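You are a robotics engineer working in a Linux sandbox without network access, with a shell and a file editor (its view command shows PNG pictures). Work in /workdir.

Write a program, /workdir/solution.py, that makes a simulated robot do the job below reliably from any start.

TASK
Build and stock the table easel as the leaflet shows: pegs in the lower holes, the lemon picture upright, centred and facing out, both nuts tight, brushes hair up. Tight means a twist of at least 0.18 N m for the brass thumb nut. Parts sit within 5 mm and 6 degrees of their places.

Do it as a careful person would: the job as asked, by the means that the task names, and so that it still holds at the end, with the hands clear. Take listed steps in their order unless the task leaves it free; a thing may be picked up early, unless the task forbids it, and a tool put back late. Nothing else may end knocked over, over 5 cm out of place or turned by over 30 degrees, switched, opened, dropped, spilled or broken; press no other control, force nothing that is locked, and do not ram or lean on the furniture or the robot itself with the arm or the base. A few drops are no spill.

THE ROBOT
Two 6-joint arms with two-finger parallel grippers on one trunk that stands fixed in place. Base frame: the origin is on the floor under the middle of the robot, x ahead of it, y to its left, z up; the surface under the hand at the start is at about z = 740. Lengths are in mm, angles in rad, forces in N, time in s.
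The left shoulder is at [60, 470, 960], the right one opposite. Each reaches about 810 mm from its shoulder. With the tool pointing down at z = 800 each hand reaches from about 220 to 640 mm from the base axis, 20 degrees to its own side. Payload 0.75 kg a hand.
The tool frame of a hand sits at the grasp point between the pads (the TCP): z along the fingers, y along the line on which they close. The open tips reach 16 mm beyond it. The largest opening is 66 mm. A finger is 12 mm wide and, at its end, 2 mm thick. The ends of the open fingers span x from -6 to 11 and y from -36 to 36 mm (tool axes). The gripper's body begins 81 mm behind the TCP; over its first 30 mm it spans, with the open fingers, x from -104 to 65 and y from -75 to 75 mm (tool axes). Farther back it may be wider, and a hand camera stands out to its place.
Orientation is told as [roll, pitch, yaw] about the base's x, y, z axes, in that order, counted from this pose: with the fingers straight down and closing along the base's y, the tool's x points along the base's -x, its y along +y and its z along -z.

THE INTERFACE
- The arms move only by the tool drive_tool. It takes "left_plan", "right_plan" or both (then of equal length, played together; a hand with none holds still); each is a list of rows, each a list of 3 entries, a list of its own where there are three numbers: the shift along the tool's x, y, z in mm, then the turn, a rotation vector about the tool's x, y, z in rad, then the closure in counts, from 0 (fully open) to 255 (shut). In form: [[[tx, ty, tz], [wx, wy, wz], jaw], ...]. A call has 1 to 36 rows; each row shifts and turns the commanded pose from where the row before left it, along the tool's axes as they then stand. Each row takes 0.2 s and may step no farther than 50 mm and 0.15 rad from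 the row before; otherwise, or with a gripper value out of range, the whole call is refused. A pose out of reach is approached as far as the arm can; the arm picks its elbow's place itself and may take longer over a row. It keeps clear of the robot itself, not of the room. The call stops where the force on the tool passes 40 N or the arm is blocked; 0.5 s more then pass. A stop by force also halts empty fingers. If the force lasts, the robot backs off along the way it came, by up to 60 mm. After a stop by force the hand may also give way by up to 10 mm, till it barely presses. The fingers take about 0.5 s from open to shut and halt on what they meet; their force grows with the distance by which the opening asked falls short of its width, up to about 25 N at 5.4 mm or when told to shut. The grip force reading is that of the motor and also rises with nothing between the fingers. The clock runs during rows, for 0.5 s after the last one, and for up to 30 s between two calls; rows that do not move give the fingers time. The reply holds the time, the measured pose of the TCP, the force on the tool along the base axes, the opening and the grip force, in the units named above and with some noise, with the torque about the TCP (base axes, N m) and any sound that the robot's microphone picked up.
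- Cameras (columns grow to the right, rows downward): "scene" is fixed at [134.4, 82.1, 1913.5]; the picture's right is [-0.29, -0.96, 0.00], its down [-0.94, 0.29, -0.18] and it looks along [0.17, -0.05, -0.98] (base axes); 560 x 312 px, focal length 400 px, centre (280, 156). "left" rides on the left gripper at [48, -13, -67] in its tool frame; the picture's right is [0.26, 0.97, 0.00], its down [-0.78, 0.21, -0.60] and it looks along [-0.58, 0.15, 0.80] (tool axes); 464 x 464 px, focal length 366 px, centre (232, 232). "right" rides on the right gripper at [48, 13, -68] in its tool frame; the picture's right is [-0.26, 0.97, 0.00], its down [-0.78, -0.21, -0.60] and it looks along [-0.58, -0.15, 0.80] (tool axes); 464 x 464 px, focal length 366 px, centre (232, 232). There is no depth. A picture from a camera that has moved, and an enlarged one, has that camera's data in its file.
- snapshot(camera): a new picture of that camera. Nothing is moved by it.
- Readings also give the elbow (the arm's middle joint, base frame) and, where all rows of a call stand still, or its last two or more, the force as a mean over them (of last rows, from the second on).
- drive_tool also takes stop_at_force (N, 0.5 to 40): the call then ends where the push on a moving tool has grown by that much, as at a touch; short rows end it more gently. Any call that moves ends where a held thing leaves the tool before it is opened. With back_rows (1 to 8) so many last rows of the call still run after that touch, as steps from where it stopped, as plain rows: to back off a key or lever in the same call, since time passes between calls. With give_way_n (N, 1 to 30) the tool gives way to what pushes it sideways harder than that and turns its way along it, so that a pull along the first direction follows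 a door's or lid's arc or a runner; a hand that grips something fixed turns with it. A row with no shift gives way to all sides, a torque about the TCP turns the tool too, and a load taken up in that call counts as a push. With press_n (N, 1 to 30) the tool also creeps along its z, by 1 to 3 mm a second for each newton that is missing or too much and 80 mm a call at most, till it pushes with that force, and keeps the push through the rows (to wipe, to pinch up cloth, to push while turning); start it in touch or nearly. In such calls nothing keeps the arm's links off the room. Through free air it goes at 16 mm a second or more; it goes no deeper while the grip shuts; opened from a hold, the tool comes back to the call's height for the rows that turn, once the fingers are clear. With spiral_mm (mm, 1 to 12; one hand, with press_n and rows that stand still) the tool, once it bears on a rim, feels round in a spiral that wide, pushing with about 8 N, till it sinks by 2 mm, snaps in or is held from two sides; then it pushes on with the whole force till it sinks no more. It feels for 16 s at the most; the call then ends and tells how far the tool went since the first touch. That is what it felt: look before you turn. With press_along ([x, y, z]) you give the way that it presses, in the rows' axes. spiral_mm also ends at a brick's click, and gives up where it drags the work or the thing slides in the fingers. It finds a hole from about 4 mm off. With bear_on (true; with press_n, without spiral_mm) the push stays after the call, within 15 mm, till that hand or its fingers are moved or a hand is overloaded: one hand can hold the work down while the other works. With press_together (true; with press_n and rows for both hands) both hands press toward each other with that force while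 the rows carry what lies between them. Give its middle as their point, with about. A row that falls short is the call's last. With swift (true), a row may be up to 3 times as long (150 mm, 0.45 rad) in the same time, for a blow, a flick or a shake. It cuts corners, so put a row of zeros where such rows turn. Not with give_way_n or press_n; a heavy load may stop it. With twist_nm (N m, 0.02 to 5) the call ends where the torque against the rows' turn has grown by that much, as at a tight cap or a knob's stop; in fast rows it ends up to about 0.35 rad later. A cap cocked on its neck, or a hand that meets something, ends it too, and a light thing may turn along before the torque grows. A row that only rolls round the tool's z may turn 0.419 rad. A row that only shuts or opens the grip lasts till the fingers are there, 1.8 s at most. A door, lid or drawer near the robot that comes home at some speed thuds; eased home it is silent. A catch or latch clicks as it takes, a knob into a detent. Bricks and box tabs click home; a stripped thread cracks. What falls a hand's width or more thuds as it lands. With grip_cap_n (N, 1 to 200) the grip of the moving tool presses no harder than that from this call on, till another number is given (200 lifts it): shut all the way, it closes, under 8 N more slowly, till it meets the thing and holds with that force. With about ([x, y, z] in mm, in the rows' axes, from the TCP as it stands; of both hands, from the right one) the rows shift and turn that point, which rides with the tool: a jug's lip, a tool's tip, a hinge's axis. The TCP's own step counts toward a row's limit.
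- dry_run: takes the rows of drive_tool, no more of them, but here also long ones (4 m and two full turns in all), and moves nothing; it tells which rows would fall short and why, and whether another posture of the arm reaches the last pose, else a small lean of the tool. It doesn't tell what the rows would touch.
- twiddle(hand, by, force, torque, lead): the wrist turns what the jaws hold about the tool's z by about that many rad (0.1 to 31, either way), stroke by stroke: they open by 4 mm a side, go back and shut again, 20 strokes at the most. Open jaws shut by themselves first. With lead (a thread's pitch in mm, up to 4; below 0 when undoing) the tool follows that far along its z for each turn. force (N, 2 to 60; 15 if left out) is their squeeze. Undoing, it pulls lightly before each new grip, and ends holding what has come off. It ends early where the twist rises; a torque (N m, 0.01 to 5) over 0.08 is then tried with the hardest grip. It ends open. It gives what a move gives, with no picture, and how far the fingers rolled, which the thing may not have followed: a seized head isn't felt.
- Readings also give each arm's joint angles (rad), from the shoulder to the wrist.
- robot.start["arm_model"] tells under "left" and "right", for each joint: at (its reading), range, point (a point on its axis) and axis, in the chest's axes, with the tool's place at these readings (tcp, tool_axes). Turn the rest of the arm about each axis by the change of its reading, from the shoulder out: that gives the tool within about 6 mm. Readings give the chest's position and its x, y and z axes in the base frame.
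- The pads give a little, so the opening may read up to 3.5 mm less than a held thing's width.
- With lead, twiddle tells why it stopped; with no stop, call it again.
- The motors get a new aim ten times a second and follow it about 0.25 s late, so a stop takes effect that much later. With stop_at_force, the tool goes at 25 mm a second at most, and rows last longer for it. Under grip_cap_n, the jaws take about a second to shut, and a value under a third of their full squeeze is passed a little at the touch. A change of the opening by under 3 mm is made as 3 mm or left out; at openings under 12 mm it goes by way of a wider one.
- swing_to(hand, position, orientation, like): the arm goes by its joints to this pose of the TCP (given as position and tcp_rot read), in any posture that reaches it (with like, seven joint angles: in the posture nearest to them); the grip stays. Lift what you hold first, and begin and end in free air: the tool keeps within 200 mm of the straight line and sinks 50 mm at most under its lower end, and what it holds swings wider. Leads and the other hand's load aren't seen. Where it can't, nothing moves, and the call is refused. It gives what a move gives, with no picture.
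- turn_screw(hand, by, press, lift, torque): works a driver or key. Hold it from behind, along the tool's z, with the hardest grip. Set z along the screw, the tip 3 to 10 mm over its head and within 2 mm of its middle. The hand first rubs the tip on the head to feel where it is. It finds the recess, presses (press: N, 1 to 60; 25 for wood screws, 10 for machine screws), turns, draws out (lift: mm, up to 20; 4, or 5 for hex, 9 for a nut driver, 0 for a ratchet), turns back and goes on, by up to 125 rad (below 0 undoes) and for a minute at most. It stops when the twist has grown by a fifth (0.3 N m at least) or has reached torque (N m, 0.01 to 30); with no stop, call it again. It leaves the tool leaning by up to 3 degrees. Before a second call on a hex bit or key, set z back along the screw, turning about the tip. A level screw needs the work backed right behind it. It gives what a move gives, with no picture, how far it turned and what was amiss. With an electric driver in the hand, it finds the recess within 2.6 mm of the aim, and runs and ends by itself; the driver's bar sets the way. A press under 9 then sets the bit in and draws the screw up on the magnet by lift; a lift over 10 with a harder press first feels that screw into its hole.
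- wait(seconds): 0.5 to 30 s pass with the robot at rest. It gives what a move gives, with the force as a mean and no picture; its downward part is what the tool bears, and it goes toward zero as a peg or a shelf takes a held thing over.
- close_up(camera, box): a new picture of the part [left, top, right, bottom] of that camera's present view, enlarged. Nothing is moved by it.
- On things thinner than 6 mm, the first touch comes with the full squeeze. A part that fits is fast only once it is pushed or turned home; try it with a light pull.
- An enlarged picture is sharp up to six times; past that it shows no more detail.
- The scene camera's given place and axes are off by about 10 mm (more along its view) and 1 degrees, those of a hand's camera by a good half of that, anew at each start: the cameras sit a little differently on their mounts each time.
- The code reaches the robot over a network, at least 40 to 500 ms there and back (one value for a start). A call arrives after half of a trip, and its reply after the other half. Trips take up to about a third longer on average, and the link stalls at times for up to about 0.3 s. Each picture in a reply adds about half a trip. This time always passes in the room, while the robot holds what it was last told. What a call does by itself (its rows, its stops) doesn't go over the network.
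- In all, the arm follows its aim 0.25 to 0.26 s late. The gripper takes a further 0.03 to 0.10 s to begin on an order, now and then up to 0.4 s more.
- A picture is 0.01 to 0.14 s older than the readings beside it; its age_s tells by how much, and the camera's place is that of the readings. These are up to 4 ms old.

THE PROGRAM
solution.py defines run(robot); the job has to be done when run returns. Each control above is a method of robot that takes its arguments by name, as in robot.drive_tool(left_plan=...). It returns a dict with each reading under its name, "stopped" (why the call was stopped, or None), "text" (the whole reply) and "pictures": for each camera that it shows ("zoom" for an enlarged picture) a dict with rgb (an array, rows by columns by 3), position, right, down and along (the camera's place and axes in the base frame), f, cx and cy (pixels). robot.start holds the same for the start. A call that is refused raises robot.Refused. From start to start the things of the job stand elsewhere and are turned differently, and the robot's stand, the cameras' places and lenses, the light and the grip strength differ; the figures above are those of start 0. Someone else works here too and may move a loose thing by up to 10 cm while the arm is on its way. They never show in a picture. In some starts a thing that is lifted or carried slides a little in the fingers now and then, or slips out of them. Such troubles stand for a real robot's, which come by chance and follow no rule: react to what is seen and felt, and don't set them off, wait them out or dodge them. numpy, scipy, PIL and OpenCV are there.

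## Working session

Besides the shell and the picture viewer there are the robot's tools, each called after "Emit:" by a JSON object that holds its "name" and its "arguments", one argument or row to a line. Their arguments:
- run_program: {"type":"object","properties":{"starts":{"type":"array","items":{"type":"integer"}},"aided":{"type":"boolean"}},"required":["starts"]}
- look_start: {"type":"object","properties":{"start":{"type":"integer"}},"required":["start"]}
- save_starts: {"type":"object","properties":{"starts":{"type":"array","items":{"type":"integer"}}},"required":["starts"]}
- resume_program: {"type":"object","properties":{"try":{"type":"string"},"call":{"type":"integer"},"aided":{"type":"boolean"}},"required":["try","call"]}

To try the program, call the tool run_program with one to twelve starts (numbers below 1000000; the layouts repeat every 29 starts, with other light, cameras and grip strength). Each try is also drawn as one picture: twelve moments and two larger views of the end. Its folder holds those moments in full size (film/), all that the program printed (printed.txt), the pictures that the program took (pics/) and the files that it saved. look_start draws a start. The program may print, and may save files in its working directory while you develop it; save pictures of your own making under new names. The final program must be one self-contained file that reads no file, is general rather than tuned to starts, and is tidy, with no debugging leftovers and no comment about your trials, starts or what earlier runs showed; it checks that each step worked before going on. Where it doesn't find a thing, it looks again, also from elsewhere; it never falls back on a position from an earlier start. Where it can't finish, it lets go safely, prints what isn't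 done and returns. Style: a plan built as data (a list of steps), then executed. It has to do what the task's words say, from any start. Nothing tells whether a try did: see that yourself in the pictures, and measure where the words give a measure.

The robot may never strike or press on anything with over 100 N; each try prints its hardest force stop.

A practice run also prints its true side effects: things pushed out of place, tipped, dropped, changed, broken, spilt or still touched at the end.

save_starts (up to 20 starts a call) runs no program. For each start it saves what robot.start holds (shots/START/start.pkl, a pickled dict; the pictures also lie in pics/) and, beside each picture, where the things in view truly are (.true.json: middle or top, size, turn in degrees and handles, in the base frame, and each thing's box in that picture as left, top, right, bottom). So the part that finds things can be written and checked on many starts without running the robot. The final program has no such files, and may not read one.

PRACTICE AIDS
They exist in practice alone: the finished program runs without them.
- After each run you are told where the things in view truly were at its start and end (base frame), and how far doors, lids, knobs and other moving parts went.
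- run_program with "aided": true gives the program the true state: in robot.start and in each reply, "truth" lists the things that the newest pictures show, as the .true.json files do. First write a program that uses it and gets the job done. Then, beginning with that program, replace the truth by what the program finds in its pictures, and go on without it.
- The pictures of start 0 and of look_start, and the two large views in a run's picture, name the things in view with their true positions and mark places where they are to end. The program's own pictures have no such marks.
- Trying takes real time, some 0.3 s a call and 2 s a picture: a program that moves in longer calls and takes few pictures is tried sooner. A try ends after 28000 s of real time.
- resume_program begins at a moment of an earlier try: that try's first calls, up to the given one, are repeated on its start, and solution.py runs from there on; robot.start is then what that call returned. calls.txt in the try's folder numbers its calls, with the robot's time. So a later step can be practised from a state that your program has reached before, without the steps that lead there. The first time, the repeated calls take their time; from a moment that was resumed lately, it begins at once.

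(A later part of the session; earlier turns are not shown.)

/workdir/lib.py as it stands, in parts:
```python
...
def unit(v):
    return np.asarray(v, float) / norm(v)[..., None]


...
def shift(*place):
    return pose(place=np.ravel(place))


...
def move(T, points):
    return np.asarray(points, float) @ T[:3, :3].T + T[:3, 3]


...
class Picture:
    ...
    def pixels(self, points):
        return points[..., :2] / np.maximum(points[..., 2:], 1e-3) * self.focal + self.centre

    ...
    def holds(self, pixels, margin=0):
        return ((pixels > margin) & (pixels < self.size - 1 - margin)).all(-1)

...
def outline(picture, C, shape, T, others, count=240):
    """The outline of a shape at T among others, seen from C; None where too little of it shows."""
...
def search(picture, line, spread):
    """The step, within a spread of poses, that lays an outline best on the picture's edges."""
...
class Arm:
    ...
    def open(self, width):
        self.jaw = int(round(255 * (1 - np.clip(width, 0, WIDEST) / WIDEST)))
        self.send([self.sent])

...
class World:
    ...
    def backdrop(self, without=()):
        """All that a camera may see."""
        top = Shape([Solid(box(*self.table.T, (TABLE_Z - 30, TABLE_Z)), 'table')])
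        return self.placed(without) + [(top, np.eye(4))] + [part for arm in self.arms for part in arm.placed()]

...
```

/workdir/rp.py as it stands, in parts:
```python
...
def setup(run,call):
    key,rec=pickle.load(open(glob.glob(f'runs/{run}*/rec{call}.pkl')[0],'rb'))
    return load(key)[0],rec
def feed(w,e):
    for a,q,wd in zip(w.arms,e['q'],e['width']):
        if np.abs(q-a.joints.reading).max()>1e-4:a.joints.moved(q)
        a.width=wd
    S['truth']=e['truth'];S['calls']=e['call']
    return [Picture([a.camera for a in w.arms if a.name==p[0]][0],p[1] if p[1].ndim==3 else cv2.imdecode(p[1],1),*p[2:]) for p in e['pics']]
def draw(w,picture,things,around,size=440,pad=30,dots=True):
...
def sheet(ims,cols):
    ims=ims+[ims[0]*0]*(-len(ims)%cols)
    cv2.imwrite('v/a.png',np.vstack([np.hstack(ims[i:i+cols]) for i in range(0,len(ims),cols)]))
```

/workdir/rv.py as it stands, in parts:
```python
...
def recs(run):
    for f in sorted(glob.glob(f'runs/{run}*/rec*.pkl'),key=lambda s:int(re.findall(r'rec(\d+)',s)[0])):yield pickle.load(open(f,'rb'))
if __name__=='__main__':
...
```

View /workdir/v/a.png

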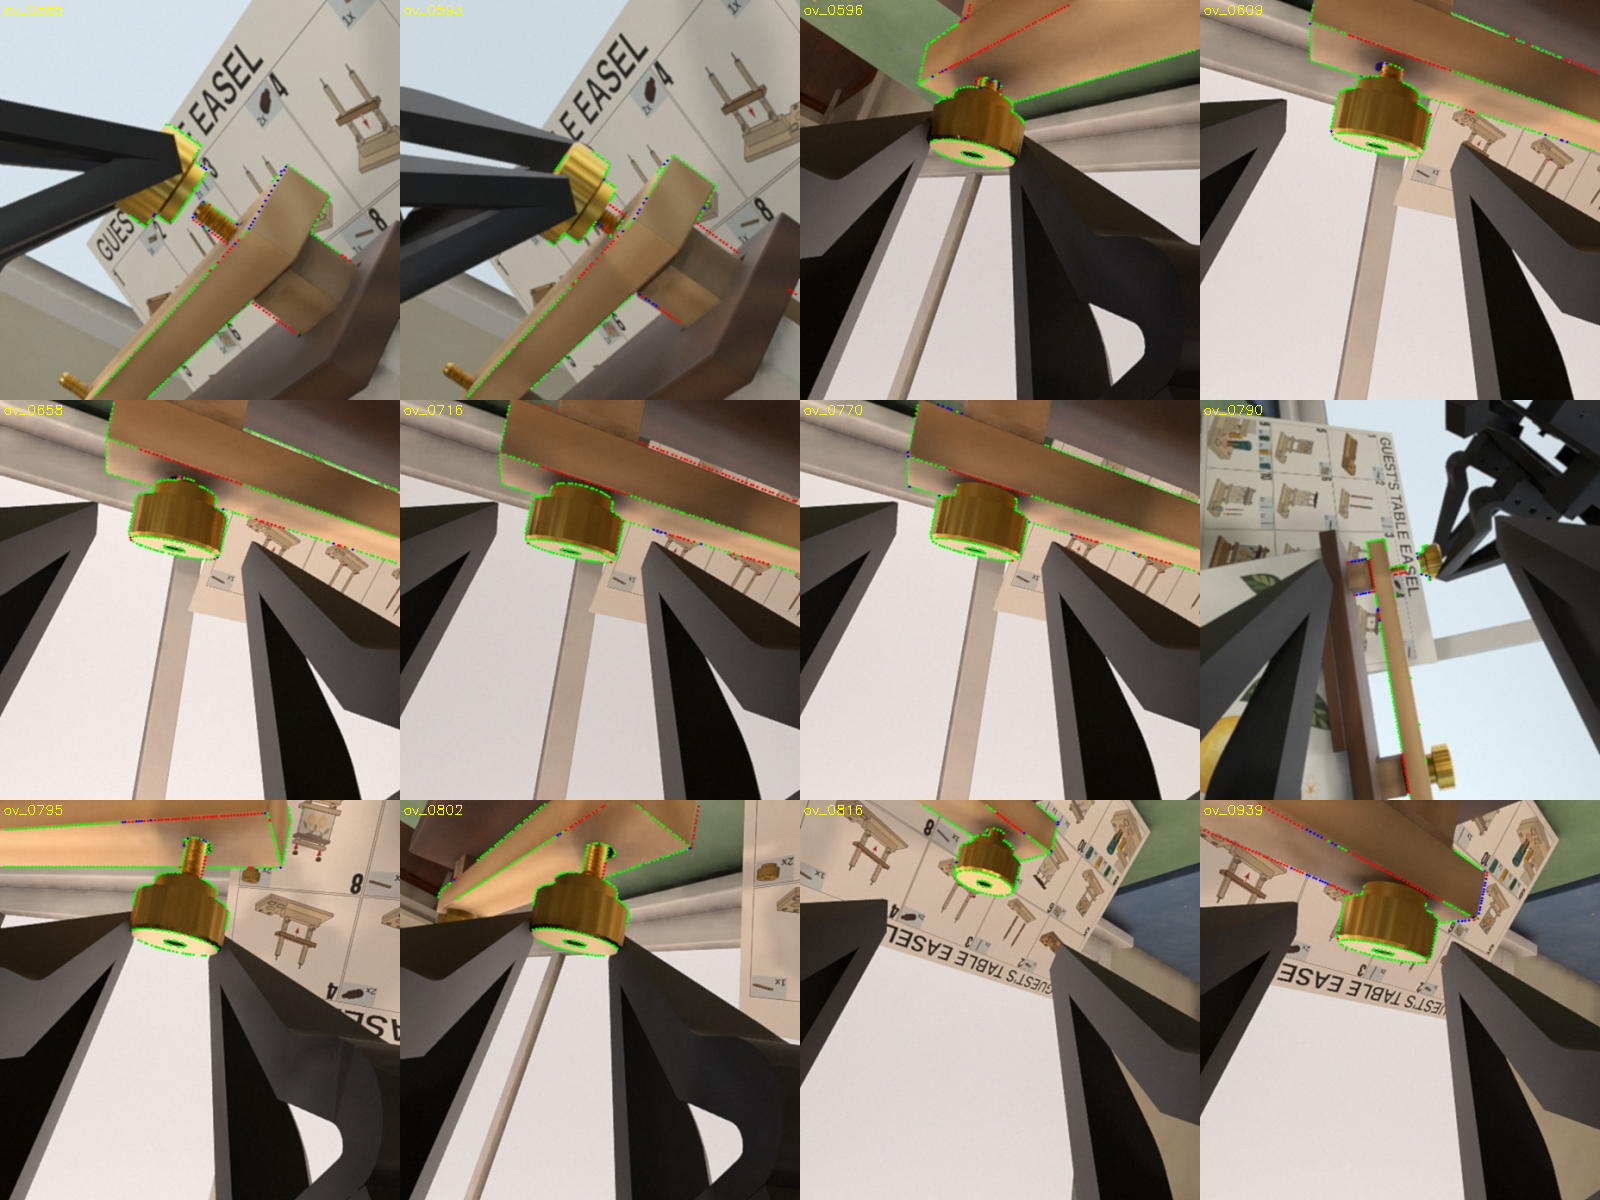

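View /workdir/runs/042_start49/film.png

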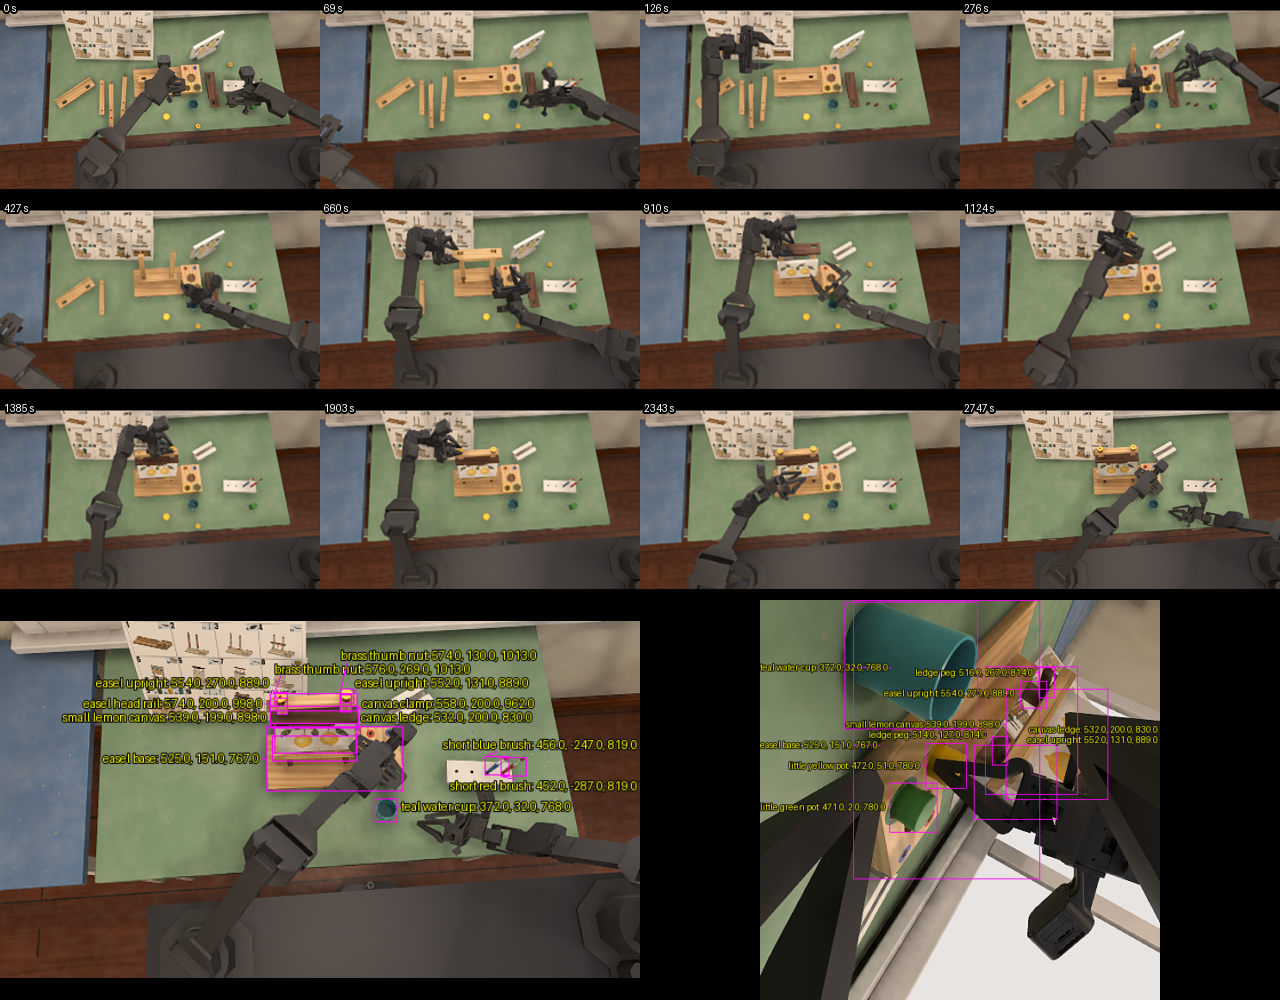

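```bash
cd /workdir; cat > t_n.py <<'E'
from rp import *
import re
lib.note=lambda *a:None
ims=[]
for run in sys.argv[1:]:
    calls=sorted(int(re.search(r'rec(\d+)',f)[1]) for f in glob.glob(f'runs/{run}/rec*.pkl'))
    last=-99;row=[]
    for c in calls:
        try:w,rec=setup(run,c)
        except Exception as e:continue
        if len(w.done)<6 or len(w.done)>12:continue
        best=None
        for e in rec:
            for p in feed(w,e):
                for n in('peg 1','peg 2'):
                    t=w[n];T=t.T@shift(0,0,5)
                    px=p.pixels(move(inv(p.camera.T)@T,[(0,0,44)]))
                    if not p.holds(px).all() or move(inv(p.camera.T)@T,(0,0,44))[2]<50:continue
                    line=outline(p,p.camera.T,t.shape,T,w.backdrop([t]))
                    k=0 if line is None else len(line.pixels)*(1-.7*abs(unit(t.middle-p.camera.T[:3,3])@T[:3,2]))
                    if k>15 and (best is None or k>best[0]):
                        im=draw(w,p,[],t,260,25,False);cv2.putText(im,f'{run[-2:]} step{len(w.done)} {n}',(50,16),0,.5,(0,255,255));best=(k,im)
        if best:row.append(best[1])
    ims+=row[-6:]+[np.zeros((260,260,3),np.uint8)]*(6-len(row))
sheet(ims,6)
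E
OMP_NUM_THREADS=1 timeout 100 python3 t_n.py 042_start49 042_start57 042_start53 042_start51 042_start45
```

```text
(no output)
```

View /workdir/v/a.png

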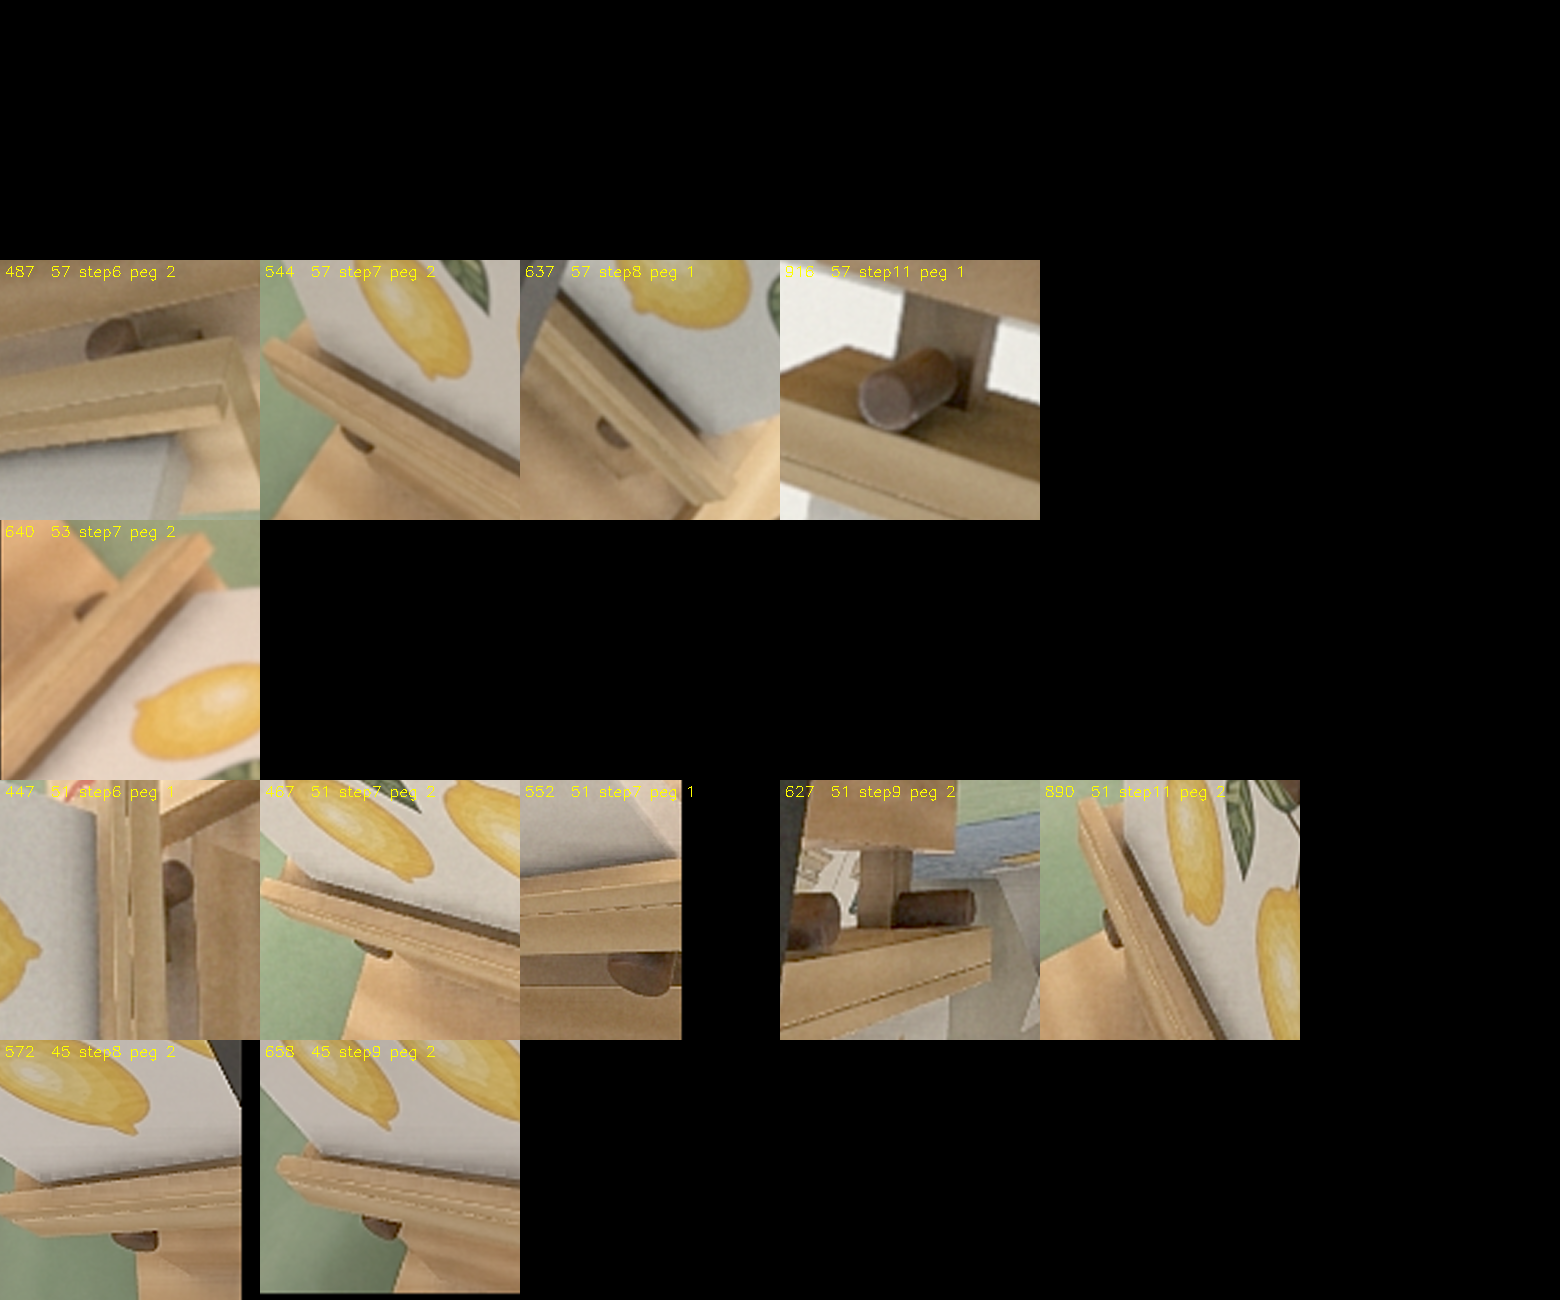

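```bash
cd /workdir; cat > t_o.py <<'E'
import re,sys,numpy as np
OUT={49:'12',57:'12',53:'1?',51:'1-',45:'-2',47:'--',55:'--',43:'--',44:'..',35:'..',39:'..'}
for s,o in OUT.items():
    txt=open(f'runs/042_start{s}/log.txt').read()
    for k,part in enumerate(re.split(r'STEP nut \d Tightening',txt)[1:]):
        part=part.split('STEP')[0]
        F=lambda l:[float(x) for x in re.findall(r'-?\d+\.\d+',l)]
        st=np.array([F(l) for l in part.splitlines() if ' stroke ' in l]);pc=np.array([F(l) for l in part.splitlines() if ' piece ' in l]).reshape(-1,8)
        run=st[st[:,1]<34];
        print(s,o,k+1,'n',len(st),'stroke',st[0,2],'start',np.abs(run[:,3:6]).mean(0).round(1),'walk',run[:,6:9].mean(0).round(1),run[:,6:9].std(0).round(1),'| pieces',len(pc),'Fmax',np.abs(pc[:,2:5]).max(0,initial=0),'Fz',pc[:,4].mean().round(1),'slips',(pc[:,1]>.15).sum(),'tw',st[-4:,-1],'lift',st[-1,0],'turned',st[-1,1]+st[-1,2])
E
python3 t_o.py 2>&1 | grep -v Warn; for r in runs/036_start*; do echo "$r $(grep 'astray \(clamp\|peg\)' $r/log.txt | tail -3| cut -d' ' -f4- | tr '\n' '|') $(tail -2 $r/log.txt | head -1 | cut -c1-60)"; done
```

```text
  print(s,o,k+1,'n',len(st),'stroke',st[0,2],'start',np.abs(run[:,3:6]).mean(0).round(1),'walk',run[:,6:9].mean(0).round(1),run[:,6:9].std(0).round(1),'| pieces',len(pc),'Fmax',np.abs(pc[:,2:5]).max(0,initial=0),'Fz',pc[:,4].mean().round(1),'slips',(pc[:,1]>.15).sum(),'tw',st[-4:,-1],'lift',st[-1,0],'turned',st[-1,1]+st[-1,2])
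  ret = ret.dtype.type(ret / rcount)
49 12 1 n 26 stroke 1.7 start [0.7 0.9 0.6] walk [ 0.6 -1.5  2.2] [0.7 0.9 0.7] | pieces 30 Fmax [5.7 5.1 2.5] Fz 0.2 slips 7 tw [0.18 0.24 0.29 0.17] lift 0.11 turned 41.65
49 12 2 n 22 stroke 2.0 start [0.8 0.9 0.5] walk [ 1.6  0.9 -0.9] [0.4 0.8 0.4] | pieces 25 Fmax [4.5 3.8 1.6] Fz 0.2 slips 6 tw [0.11 0.19 0.15 0.07] lift 0.04 turned 42.0
57 12 1 n 39 stroke 1.1 start [0.9 0.7 0.6] walk [0.5 1.1 0.6] [0.7 0.8 0.7] | pieces 22 Fmax [6.6 8.8 1. ] Fz -0.1 slips 4 tw [0.16 0.15 0.15 0.15] lift 0.95 turned 42.17
57 12 2 n 22 stroke 2.0 start [0.8 0.5 0.6] walk [ 0.9  1.3 -1.4] [1.  0.8 1.1] | pieces 19 Fmax [5.5 6.2 1.7] Fz -0.1 slips 7 tw [0.1  0.2  0.14 0.19] lift 0.58 turned 41.6
53 1? 1 n 38 stroke 1.1 start [0.8 0.8 0.8] walk [-0.8 -0.5  0.5] [0.6 0.7 0.7] | pieces 12 Fmax [7.  8.7 1.7] Fz 0.1 slips 1 tw [-0.01 -0.01  0.13  0.12] lift 0.97 turned 41.800000000000004
53 1? 2 n 21 stroke 1.7 start [0.6 0.6 0.7] walk [ 0.6 -0.1  0.5] [0.6 1.  1.2] | pieces 8 Fmax [8.9 4.5 3.5] Fz 1.5 slips 0 tw [0.12 0.09 0.02 0.04] lift 0.54 turned 35.7
51 1- 1 n 22 stroke 2.0 start [0.6 0.7 0.8] walk [0.8 0.5 0.2] [0.6 0.8 0.6] | pieces 24 Fmax [10.8  4.5  3.9] Fz 0.1 slips 7 tw [0.05 0.26 0.28 0.16] lift 0.02 turned 41.6
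51 1- 2 n 22 stroke 2.0 start [0.5 0.7 0.5] walk [ 1.  -0.  -0.4] [0.5 0.4 0.5] | pieces 24 Fmax [5.9 3.1 2.1] Fz 0.4 slips 4 tw [0.12 0.03 0.13 0.11] lift 0.19 turned 41.6
45 -2 1 n 23 stroke 2.0 start [0.5 0.6 0.6] walk [ 0.7 -0.4  0.9] [0.5 0.4 0.4] | pieces 26 Fmax [7.7 4.2 2.4] Fz -0.2 slips 10 tw [0.24 0.23 0.12 0.28] lift 0.1 turned 42.400000000000006
45 -2 2 n 18 stroke 2.4 start [0.3 0.7 0.5] walk [ 0.4 -0.6  0.6] [0.5 0.4 0.4] | pieces 17 Fmax [3.4 4.2 2.7] Fz -0.1 slips 7 tw [0.01 0.14 0.18 0.21] lift 0.15 turned 41.76
47 -- 1 n 22 stroke 2.0 start [0.5 0.6 0.5] walk [ 0.8 -0.2  0.6] [0.6 0.5 0.6] | pieces 19 Fmax [8.8 3.8 2.5] Fz 0.3 slips 6 tw [0.12 0.18 0.18 0.29] lift 0.26 turned 41.6
47 -- 2 n 19 stroke 2.4 start [0.5 0.6 0.5] walk [ 0.8  0.2 -0.8] [0.5 0.5 0.4] | pieces 19 Fmax [5.7 3.2 1.7] Fz 0.2 slips 8 tw [0.16 0.29 0.27 0.03] lift 0.26 turned 42.72
55 -- 1 n 31 stroke 1.4 start [0.8 0.6 0.7] walk [0.1 0.7 0.6] [0.8 0.7 1.2] | pieces 21 Fmax [7.4 6.7 4.9] Fz -0.7 slips 8 tw [0.22 0.18 0.25 0.2 ] lift 0.11 turned 42.0
55 -- 2 n 22 stroke 2.0 start [0.4 0.6 0.6] walk [ 0.1 -0.  -0.7] [0.6 0.7 0.6] | pieces 26 Fmax [10.   4.3  3.9] Fz 0.1 slips 7 tw [0.02 0.05 0.18 0.26] lift 0.19 turned 42.400000000000006
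43 -- 1 n 27 stroke 1.7 start [0.7 0.7 0.6] walk [-0.2 -0.9  1.6] [0.6 0.7 0.6] | pieces 24 Fmax [10.3  5.   2.3] Fz 0.3 slips 6 tw [0.15 0.13 0.14 0.17] lift 0.09 turned 42.5
43 -- 2 n 22 stroke 2.0 start [0.4 0.8 0.5] walk [ 0.8  0.5 -0.3] [0.6 0.5 0.6] | pieces 26 Fmax [6.5 3.2 2.1] Fz 0.3 slips 9 tw [0.02 0.17 0.25 0.23] lift 0.22 turned 42.400000000000006
44 .. 1 n 52 stroke 0.8 start [0.8 0.7 0.7] walk [-0.  -0.8  0.6] [0.7 0.8 0.8] | pieces 34 Fmax [9.6 4.1 2.3] Fz 0.4 slips 5 tw [0.18 0.15 0.14 0.2 ] lift -0.42 turned 41.599999999999994
44 .. 2 n 10 stroke 1.7 start [0.7 0.9 0.6] walk [ 0.5 -0.8  1.1] [0.9 1.1 1. ] | pieces 0 Fmax [0. 0. 0.] Fz nan slips 0 tw [-0.05  0.01  0.06 -0.02] lift 3.67 turned 17.0
35 .. 1 n 31 stroke 1.4 start [0.8 0.6 0.7] walk [0.5 0.5 0.2] [0.6 0.8 0.8] | pieces 26 Fmax [8.9 4.4 2.1] Fz 0.5 slips 5 tw [0.17 0.28 0.14 0.24] lift -0.87 turned 41.53
35 .. 2 n 15 stroke 2.0 start [0.8 0.6 0.7] walk [ 1.1 -0.2  0.2] [0.7 1.  1.1] | pieces 0 Fmax [0. 0. 0.] Fz nan slips 0 tw [ 0.07  0.06 -0.01 -0.1 ] lift 1.53 turned 30.0
39 .. 1 n 26 stroke 1.7 start [0.8 0.7 0.8] walk [-0.8 -1.1  0.9] [0.5 0.6 0.8] | pieces 22 Fmax [10.   6.   3.8] Fz -0.1 slips 1 tw [0.01 0.06 0.14 0.11] lift 0.08 turned 41.65
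39 .. 2 n 18 stroke 2.0 start [0.6 0.7 0.5] walk [ 0.4  0.3 -0.7] [0.6 0.4 0.6] | pieces 6 Fmax [6.  1.3 2.5] Fz 0.8 slips 0 tw [ 0.04  0.09  0.07 -0.  ] lift 0.57 turned 36.0
runs/036_start0  c236 p94 GAVE UP the upright 2 could not be put in its place
runs/036_start11 peg 1 (-1.43 0.96 0.62) 3.11|peg 2 (-0.27 0.05 0.23) 2.17|clamp (0.18 -1.19 0.09) 1.99| c917 p353 GAVE UP the nut 1 could not be put in its place
runs/036_start12 peg 1 (-0.38 -0.13 -0.11) 2.99|peg 2 (-0.15 -1.28 -0.30) 2.20|clamp (1.84 -0.07 -0.15) 1.19| c1177 p457 FINISHED
runs/036_start13  c245 p105 GAVE UP not found: peg 2
runs/036_start17 peg 1 (-0.23 0.24 0.03) 2.91|peg 2 (-0.25 -0.27 0.23) 2.16| c434 p154 GAVE UP the ledge could not be put in its place
runs/036_start19 peg 1 (-0.08 0.12 0.09) 2.35|peg 2 (-0.12 -0.35 -0.10) 2.29|clamp (0.61 -0.06 -0.06) 1.38| c656 p282 GAVE UP the nut 1 could not be put in its place
runs/036_start2 peg 1 (0.74 0.36 1.41) 3.45|peg 2 (-0.28 -0.64 1.11) 3.10|clamp (1.31 -0.40 0.49) 2.56| c1416 p501 FINISHED
runs/036_start3 peg 1 (-0.09 0.43 0.28) 3.12|peg 2 (-0.42 -0.25 0.29) 2.73|clamp (2.06 -0.02 -0.39) 2.03| c967 p345 GAVE UP the nut 2 could not be put in its place
runs/036_start5 peg 1 (-0.39 0.18 -0.12) 2.12|peg 2 (0.23 1.15 -0.06) 2.48| c308 p121 left True 0.87 (-0.90 0.46 0.83 0.00 0.00 -0.01)
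runs/036_start7 peg 1 (-0.15 -0.12 -0.03) 2.04|peg 2 (-0.32 -0.11 0.13) 2.32|clamp (-0.16 0.72 -0.24) 1.24| c696 p276 GAVE UP the nut 1 could not be put in its place
runs/036_start8 peg 1 (-0.09 0.04 0.00) 2.33|peg 2 (-0.10 -0.39 -0.15) 2.58|clamp (0.22 1.70 0.06) 0.58| c1833 p518 GAVE UP the canvas could not be put in its place
runs/036_start9 peg 1 (-0.18 -0.29 0.31) 2.54|peg 2 (-0.25 -0.05 0.20) 2.91|clamp (0.76 0.58 -0.35) 1.57| c1296 p482 GAVE UP the blue brush could not be put in its pl
```

```bash
cd /workdir; wc -l src/*.py; cat src/e_arm.py src/j_nuts.py
```

```text
   167 src/a_geometry.py
   208 src/b_shapes.py
   213 src/c_vision.py
   145 src/d_belief.py
   182 src/e_arm.py
   239 src/f_world.py
   333 src/g_find.py
   311 src/h_grasp.py
   365 src/i_skills.py
   148 src/j_nuts.py
   140 src/k_nudge.py
   244 src/l_plan.py
  2695 total


# ---------------------------------------------------------------- driving an arm

def joint_reading(reply, name):
    return np.delete(np.array(reply[name + '_joint angles'], float), 2)


def told_pose(shot):
    u, _, v = np.linalg.svd(np.array([shot['right'], shot['down'], shot['along']]).T)
    return pose(u @ v, shot['position'])


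def hand_spheres(side):
    """Points with radii that cover a gripper and, apart from it, one finger."""
    def cover(pieces):
        skins = [Solid(points).skin(spacing) for points, spacing, _ in pieces]
        return np.vstack([np.c_[skin, np.full(len(skin), piece[2])] for skin, piece in zip(skins, pieces)])
    return (cover([(piece, 16, 4) for piece in hand_pieces(side)]),
            cover([(FINGER_TIP, 5, 0), (FINGER_ROOT, 11, 1.5)]))


class Arm:
    """An arm with its gripper and camera. It offsets each command by the joints' sag and friction."""
    PARKED = np.array([-0.9, -0.5, 1.7, 0.0, 1.5, 0.0])
    MASSES = ((1, 0.8, (20, 0, 200)), (2, 0.7, (0, 0, 160)), (5, 0.9, (0, 0, 90)))
    SOFTNESS = np.array([0, 2.75, 2.55, 9, 4.5, 0]) / 1000
    FRICTION = np.array([4, 12, 6.5, 4, 4, 5]) / 1000
    GRAIN = np.array([0.1] * 3 + [np.radians(0.01)] * 3)  # the robot rounds each row to this

    def __init__(self, world, name):
        self.world, self.name, self.side = world, name, SIDES[name]
        start = world.robot.start
        self.joints = Joints(world.belief, self.side, joint_reading(start, name))
        self.camera = Frame(world.belief, name)
        self.camera.put(told_pose(start['pictures'][name]), doubt(5, 0.008), self.joints)
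        self.hand, self.finger = hand_spheres(self.side)
        self.width, self.jaw, self.load = start[name + '_grip_width'], 0, None
        self.way, self.turned_at, self.learned, self.trust = np.ones(6, int), None, np.zeros((2, 6)), 0
        self.sent, self.aim, self.views, self.wrench = None, None, 0, None

    @property
    def q(self):
        return self.joints.q

    @property
    def T(self):
        return self.joints.T

    def placed(self, q=None, opening=None):
        """Its links and fingers as placed shapes."""
        frames, opening = chain(self.side, self.q if q is None else q), opening or self.width
        return ([(UPPER_LINK, frames[1]), (LOWER_LINK, frames[2]), (HANDS[self.side], frames[6])]
                + [(FINGERS[sign], frames[6] @ shift(0, sign * opening / 2, 0)) for sign in (1, -1)])

    def spheres(self, postures, opening):
        """Centres, for each posture, and radii of spheres that cover the arm."""
        frames, finger = chain(self.side, postures), self.finger + (0, opening / 2, 0, 0)
        links = [(6, np.vstack([self.hand, finger, finger * (1, -1, 1, 1)])),
                 (2, np.array([(0, 0, z, 46.0) for z in range(0, 301, 30)])),
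                 (1, np.array([(0, 0, z, 55.0) for z in range(180, 301, 40)]))]
        centres = [points[:, :3] @ frames[k][:, :3, :3].transpose(0, 2, 1) + frames[k][:, None, :3, 3]
                   for k, points in links]
        return np.concatenate(centres, 1), np.concatenate([points[:, 3] for _, points in links])

    def sag(self, q):
        frames, S, torque = chain(self.side, q), screws(self.side, q), np.zeros(6)
        for k, mass, centre in self.MASSES:
            torque[:k + 1] += 9.8e-3 * mass * (S[:3].T + np.cross(S[3:].T, move(frames[k], centre)))[:k + 1, 2]
        return self.SOFTNESS * torque

    def lag(self, q):
        """How far a command has to lie beyond joints that have come to rest."""
        return self.sag(q) + self.learned[(self.way + 1) // 2, range(6)]

    def excess(self):
        return self.sent - self.joints.reading - self.joints.errors[2] - self.lag(self.q)

    def learn(self):
        """Corrects the lag by where the last free move ended, as far as the readings and pictures tell."""
        used = (self.way + 1) // 2, range(6)
        self.learned[used], self.trust = np.clip(self.learned[used] + self.trust * self.excess(), -0.016, 0.016), 0

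    def anchor(self):
        """Makes the commanded pose known by naming it."""
        q = self.joints.reading + self.sag(self.q)
        T = forward(self.side, q)
        try:
            self.world.call('swing_to', hand=self.name, position=T[:3, 3].tolist(), like=np.insert(q, 2, 0).tolist(),
                            orientation=Rotation.from_matrix(T[:3, :3] @ DOWN).as_euler('xyz').tolist())
        except self.world.robot.Refused:
            pass
        self.sent, self.aim, self.trust = q, T, 0

    def send(self, commands, **options):
        rows, longer = [], 3 if options.get('swift') else 1
        for T in forward(self.side, np.array(commands)):
            step = gap(self.aim, T)
            parts = int(max(norm(step[:3]) / 49, norm(step[3:]) / 0.148) / longer) + 1
            for here in [nudge(self.aim, step * (k + 1) / parts) for k in range(parts)]:
                row = np.rint(gap(self.aim, here) / self.GRAIN) * self.GRAIN
                self.aim = nudge(self.aim, row)
                rows.append([row[:3].tolist(), row[3:].tolist(), self.jaw])
        self.sent = commands[-1]
        for k in range(0, len(rows), 36):
            stopped = self.world.call('drive_tool', **{self.name + '_plan': rows[k:k + 36]}, **options)['stopped']
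            if stopped:
                self.anchor()
                raise Stopped(f'the {self.name} arm was {stopped}')

    def commands(self, path, pace):
        """Those that lead through the postures of a path by at most pace mm a row."""
        tools, turns = forward(self.side, path), np.abs(np.diff(path, axis=0))
        strides = np.maximum(norm(np.diff(tools[:, :3, 3], axis=0)), 260 * norm(turns))
        run = np.r_[0, np.cumsum(strides + 1e-6)]
        for count in itertools.count(1):
            ramp = np.minimum(np.minimum(np.arange(count) + 1, count - np.arange(count)), max(1, min(pace / 8, 4)))
            if run[-1] * ramp.max() / ramp.sum() <= pace:
                break
        stops = np.r_[0, np.cumsum(ramp)] / ramp.sum() * run[-1]
        postures = np.array([np.interp(stops, run, column) for column in path.T]).T
        commands = []
        for k, q in enumerate(postures):
            ahead = postures[k:] - q
            change = ahead[(np.abs(ahead) > 0.0015).argmax(0), range(6)]
            way = np.where(change != 0, np.sign(change), self.way).astype(int)
            self.way, self.turned_at = way, np.where(way != self.way, q, self.turned_at)
            commands.append(q - self.joints.errors[:2].sum(0) + self.lag(q) + self.FRICTION * self.way)
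        return commands + commands[-1:]

    def follow(self, *legs, pace=35.0, touching=False, **options):
        """Moves through the postures of some legs, at one pace or at one for each leg."""
        self.learn()
        commands, start, self.turned_at, paces = [], self.q, self.q, np.resize(pace, len(legs))
        for leg, pace in zip(legs, paces):
            path = np.vstack([start, leg])
            commands, start = commands + self.commands(path, pace), path[-1]
        commands += commands[-1:] * int(pace < 15) + [commands[-1] - self.FRICTION * self.way]
        self.send(commands, swift=bool(paces.max() > 40), **options)
        if np.abs(self.excess()).max() > 0.09:
            self.anchor()
            raise Trouble(f'the {self.name} arm did not get where it was sent')
        self.trust = (0.25 if pace > 25 else 0.45) * (self.way * (start - self.turned_at) > 0.005) * (not touching)

    def straight(self, start, T):
        path = inverse(self.side, between(start, T))
        if slack(path).min() < -0.09 or np.abs(np.diff(np.vstack([self.q, path]), axis=0)).max() > 0.5:
            raise Trouble(f'the {self.name} arm cannot go straight there')
        return path

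    def go(self, T, pace=12.0, touching=False):
        """Takes the tool to a pose in a straight line."""
        self.follow(self.straight(self.T, T)[1:], pace=pace, touching=touching)

    def run_up(self, T, back):
        """Comes to a pose from a little way back, so that all joints have taken up their slack for going on."""
        path = self.straight(shift(back) @ T, T)
        run = path[-1] - path[0]
        way = np.where(np.abs(run) > 0.0005, np.sign(run), self.way)
        run = way * np.maximum(way * run, 0.008)
        self.follow([path[-1] - run], [path[-1] - run / 4], path[-1:], pace=5)

    def off_by(self, T):
        step = gap(self.T, T)
        return max(norm(step[:3]), 80 * norm(step[3:]))

    def settle(self, T, back, within=1.3):
        """Goes to a pose and tries again, from a little way back, until the readings agree."""
        if self.off_by(T) > 7:
            self.go(T)
        for _ in range(3):
            if self.off_by(T) > within:
                self.run_up(T, back)

    def open(self, width):
        self.jaw = int(round(255 * (1 - np.clip(width, 0, WIDEST) / WIDEST)))
        self.send([self.sent])

    def shut(self, force):
        self.learn()
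        self.jaw = 255
        self.send([self.sent] * 2, grip_cap_n=force)


# ---------------------------------------------------------------- the nuts

LEAD = 1 / (2 * np.pi)  # mm for each rad
THREAD = 39.0  # rad from where a nut catches the thread to its seat
RAIL_THICKNESS = 13.3


def round_stud(arm, seat, grip, start, end):
    """Postures that swing a hand clockwise round a stud, since it cannot stand over it and roll."""
    return inverse(arm.side, seat @ hinge(2, -np.linspace(start, end, 25)[1:]) @ grip)


class Threading(Fitting):
    """A nut is set on its stud and turned under a light push until the stud is in it. Little of the post shows
    by then, so it is followed by the rail that its stud passes through."""

    def __init__(self, world, step):
        super().__init__(world, step)
        rail, post = world['rail'], world[step.posts[0]]
        hole = min((move(rail.T, y * Y) for y in POSTS.values()), key=lambda hole: norm(hole - post.middle))
        post.put(shift(hole - move(post.T, POST_LENGTH * Z)) @ post.T, [0.7, 0.7, 0.5, 0.004, 0.004, 0.02], rail, shift(hole))
        post.play = post.covariance([0.4, 0.4, 0.1, 0.002, 0.002, 0.01], shift(hole))
        self.things.insert(2, rail)
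        self.thing.turned = 0.0
        rail.loosen()

    def room_needed(self):
        turns = hinge(2, -np.linspace(0, self.step.stroke, 4))
        tools = self.step.aim(self.world) @ turns @ self.spin @ inv(self.thing.local)
        return super().room_needed() + [part for tool in tools for part in hand_at(self.arm, tool, WIDEST)]

    def swing(self, angle):
        seat, grip = self.step.aim(self.world, self.step.entry - 3.5), self.spin @ inv(self.thing.local)
        self.arm.follow(round_stud(self.arm, seat, grip, 0, angle), pace=25, touching=True)
        self.spin = self.spin @ turn(Z, -angle)
        self.thing.loosen(0.3)

    def bear_on(self):
        self.push(self.step.entry - 3, 2)
        self.swing(self.step.stroke)
        self.watch()
        if self.lift > self.step.entry - 3:
            self.swing(-self.step.stroke)

    def sink(self):
        return True

    def check(self):
        if self.miss() > 3 or self.lift > self.step.entry - 2:
            raise Trouble(f'the {self.thing.name} is not on its stud')


class Tightening:
    """A nut is run down its stud in strokes, until the hardest grip slips on it."""

    def __init__(self, world, step):
        self.world, self.step, self.nut = world, step, world[step.thing]
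        self.nut.put(self.nut.T, doubt(2, 0.01), world['rail'])
        self.nut.play = self.nut.covariance([1, 1, 0.7, 0.006, 0.006, 0.001], self.nut.T)
        self.stroke, self.carry, self.grip = self.longest_stroke()
        self.arm = self.carry.arm

    @property
    def seat(self):
        return pose(self.step.aim(self.world)[:3, :3], self.nut.T[:3, 3])

    @property
    def lift(self):
        return move(inv(self.world['rail'].T), self.nut.T[:3, 3])[2] - RAIL_THICKNESS

    def longest_stroke(self):
        lift, choices = np.clip(self.lift, 0, self.step.entry), []
        seated = self.seat @ shift(0, 0, -lift)
        for stroke in (2.4, 2.0, 1.7, 1.4, 1.1, 0.8, 0.6, 0.4):
            target = Target(seated @ shift(0, 0, 1.5), seated[:3, 2], lift, stroke=stroke)
            reaches = [Reach(arm, self.nut, target) for arm in self.world.arms]
            choices.append((stroke, cheapest(link(reach, reach) for reach in reaches)))
        stroke, carry = min(choices, key=lambda choice: choice[1].cost + 6 / choice[0])
        note('strokes', [(s, c.cost) for s, c in choices], stroke)
        if carry.cost == np.inf:
            raise Trouble(f'the {self.nut.name} cannot be turned')
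        return stroke, carry, inv(seated) @ carry.pick.tool

    def watch(self):
        nut, rail = self.nut, self.world['rail']
        for share in (1, 2, 3):
            over_hole = rail.T @ shift(0, np.copysign(70, nut.local[1, 3]), RAIL_THICKNESS + self.lift)
            nut.put(over_hole, share * doubt(0.6, 0.008), rail)
            rail.loosen(share)
            seen = self.world.look(self.arm.camera, [rail, nut])
            note('  see', list(seen.values()), nut.quality, rail.quality, self.lift, nut.local[:2, 3])
            if seen[nut]:
                return
        raise Trouble(f'the {nut.name} is not seen on its stud')

    def begin(self):
        arm = self.arm
        if arm_clearance(arm, arm.q[None], [(self.nut.shape, self.nut.T)])[0] < 15:
            withdraw(arm, self.carry.pick.opening)
        park(self.world.other(arm))
        arm.open(self.carry.pick.opening)
        travel_to(arm, backed(self.seat @ self.grip, RETREAT))
        self.watch()
        arm.go(self.seat @ self.grip)
        self.watch()

    def turn(self, pieces):
        """Makes a stroke, lets go and swings back; gives the mean twist that was read. Slipping fingers may walk
        along the nut and would then drag the easel, so the stroke ends early if they do."""
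        arm, seat, angle, twists = self.arm, self.seat, 0.0, []
        arm.settle(seat @ self.grip, -6 * arm.T[:3, 2], 2.2)
        start = gap(arm.T, seat @ self.grip)  # note
        arm.shut(200)
        if not -5 < arm.width - self.carry.width < 2.5:
            raise Trouble(f'the {self.nut.name} was not grasped well')
        grip = inv(seat) @ arm.T
        for goal in np.linspace(0, self.stroke, pieces + 1)[1:]:
            arm.follow(round_stud(arm, seat, grip, angle, goal), pace=40 if pieces == 1 else 25, touching=True)
            angle, (force, torque) = goal, arm.wrench
            twists.append((torque + np.cross(arm.T[:3, 3] - self.nut.middle, force) / 1000) @ seat[:3, 2])
            walked = gap(arm.T, seat @ turn(Z, -angle) @ grip)
            note('    piece', angle, twists[-1], force, walked[:3]) if pieces > 1 else 0  # note
            if norm(walked[:3]) > 4:
                break
        note('stroke', self.lift, self.nut.turned, angle, start[:3], walked[:3], np.mean(twists))
        self.nut.turned += angle
        self.nut.local = self.nut.local @ shift(0, 0, -LEAD * angle * (pieces == 1))
        arm.open(min(self.carry.pick.opening, 46))
        arm.follow(round_stud(arm, self.seat, self.grip, angle, 0.08), round_stud(arm, self.seat, self.grip, 0.08, 0),
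                   pace=(60, 12))
        self.watch()
        return np.mean(twists)

    def run(self):
        nut, slips = self.nut, 0
        try:
            self.begin()
            nut.turned = min(nut.turned, THREAD - (self.lift - 2.2) / LEAD)
            while nut.turned + self.stroke < THREAD - 1.5 and self.lift > 1:
                self.turn(1)
            while nut.turned < THREAD + (2.3 if slips > 1 else 8):
                slips += self.turn(int(self.stroke / 0.5) + 1) > 0.095 and nut.turned > THREAD - 2
            if self.lift > 2.8:
                raise Trouble(f'the {nut.name} does not get tight')
        finally:
            withdraw(self.arm, self.carry.pick.opening)
```

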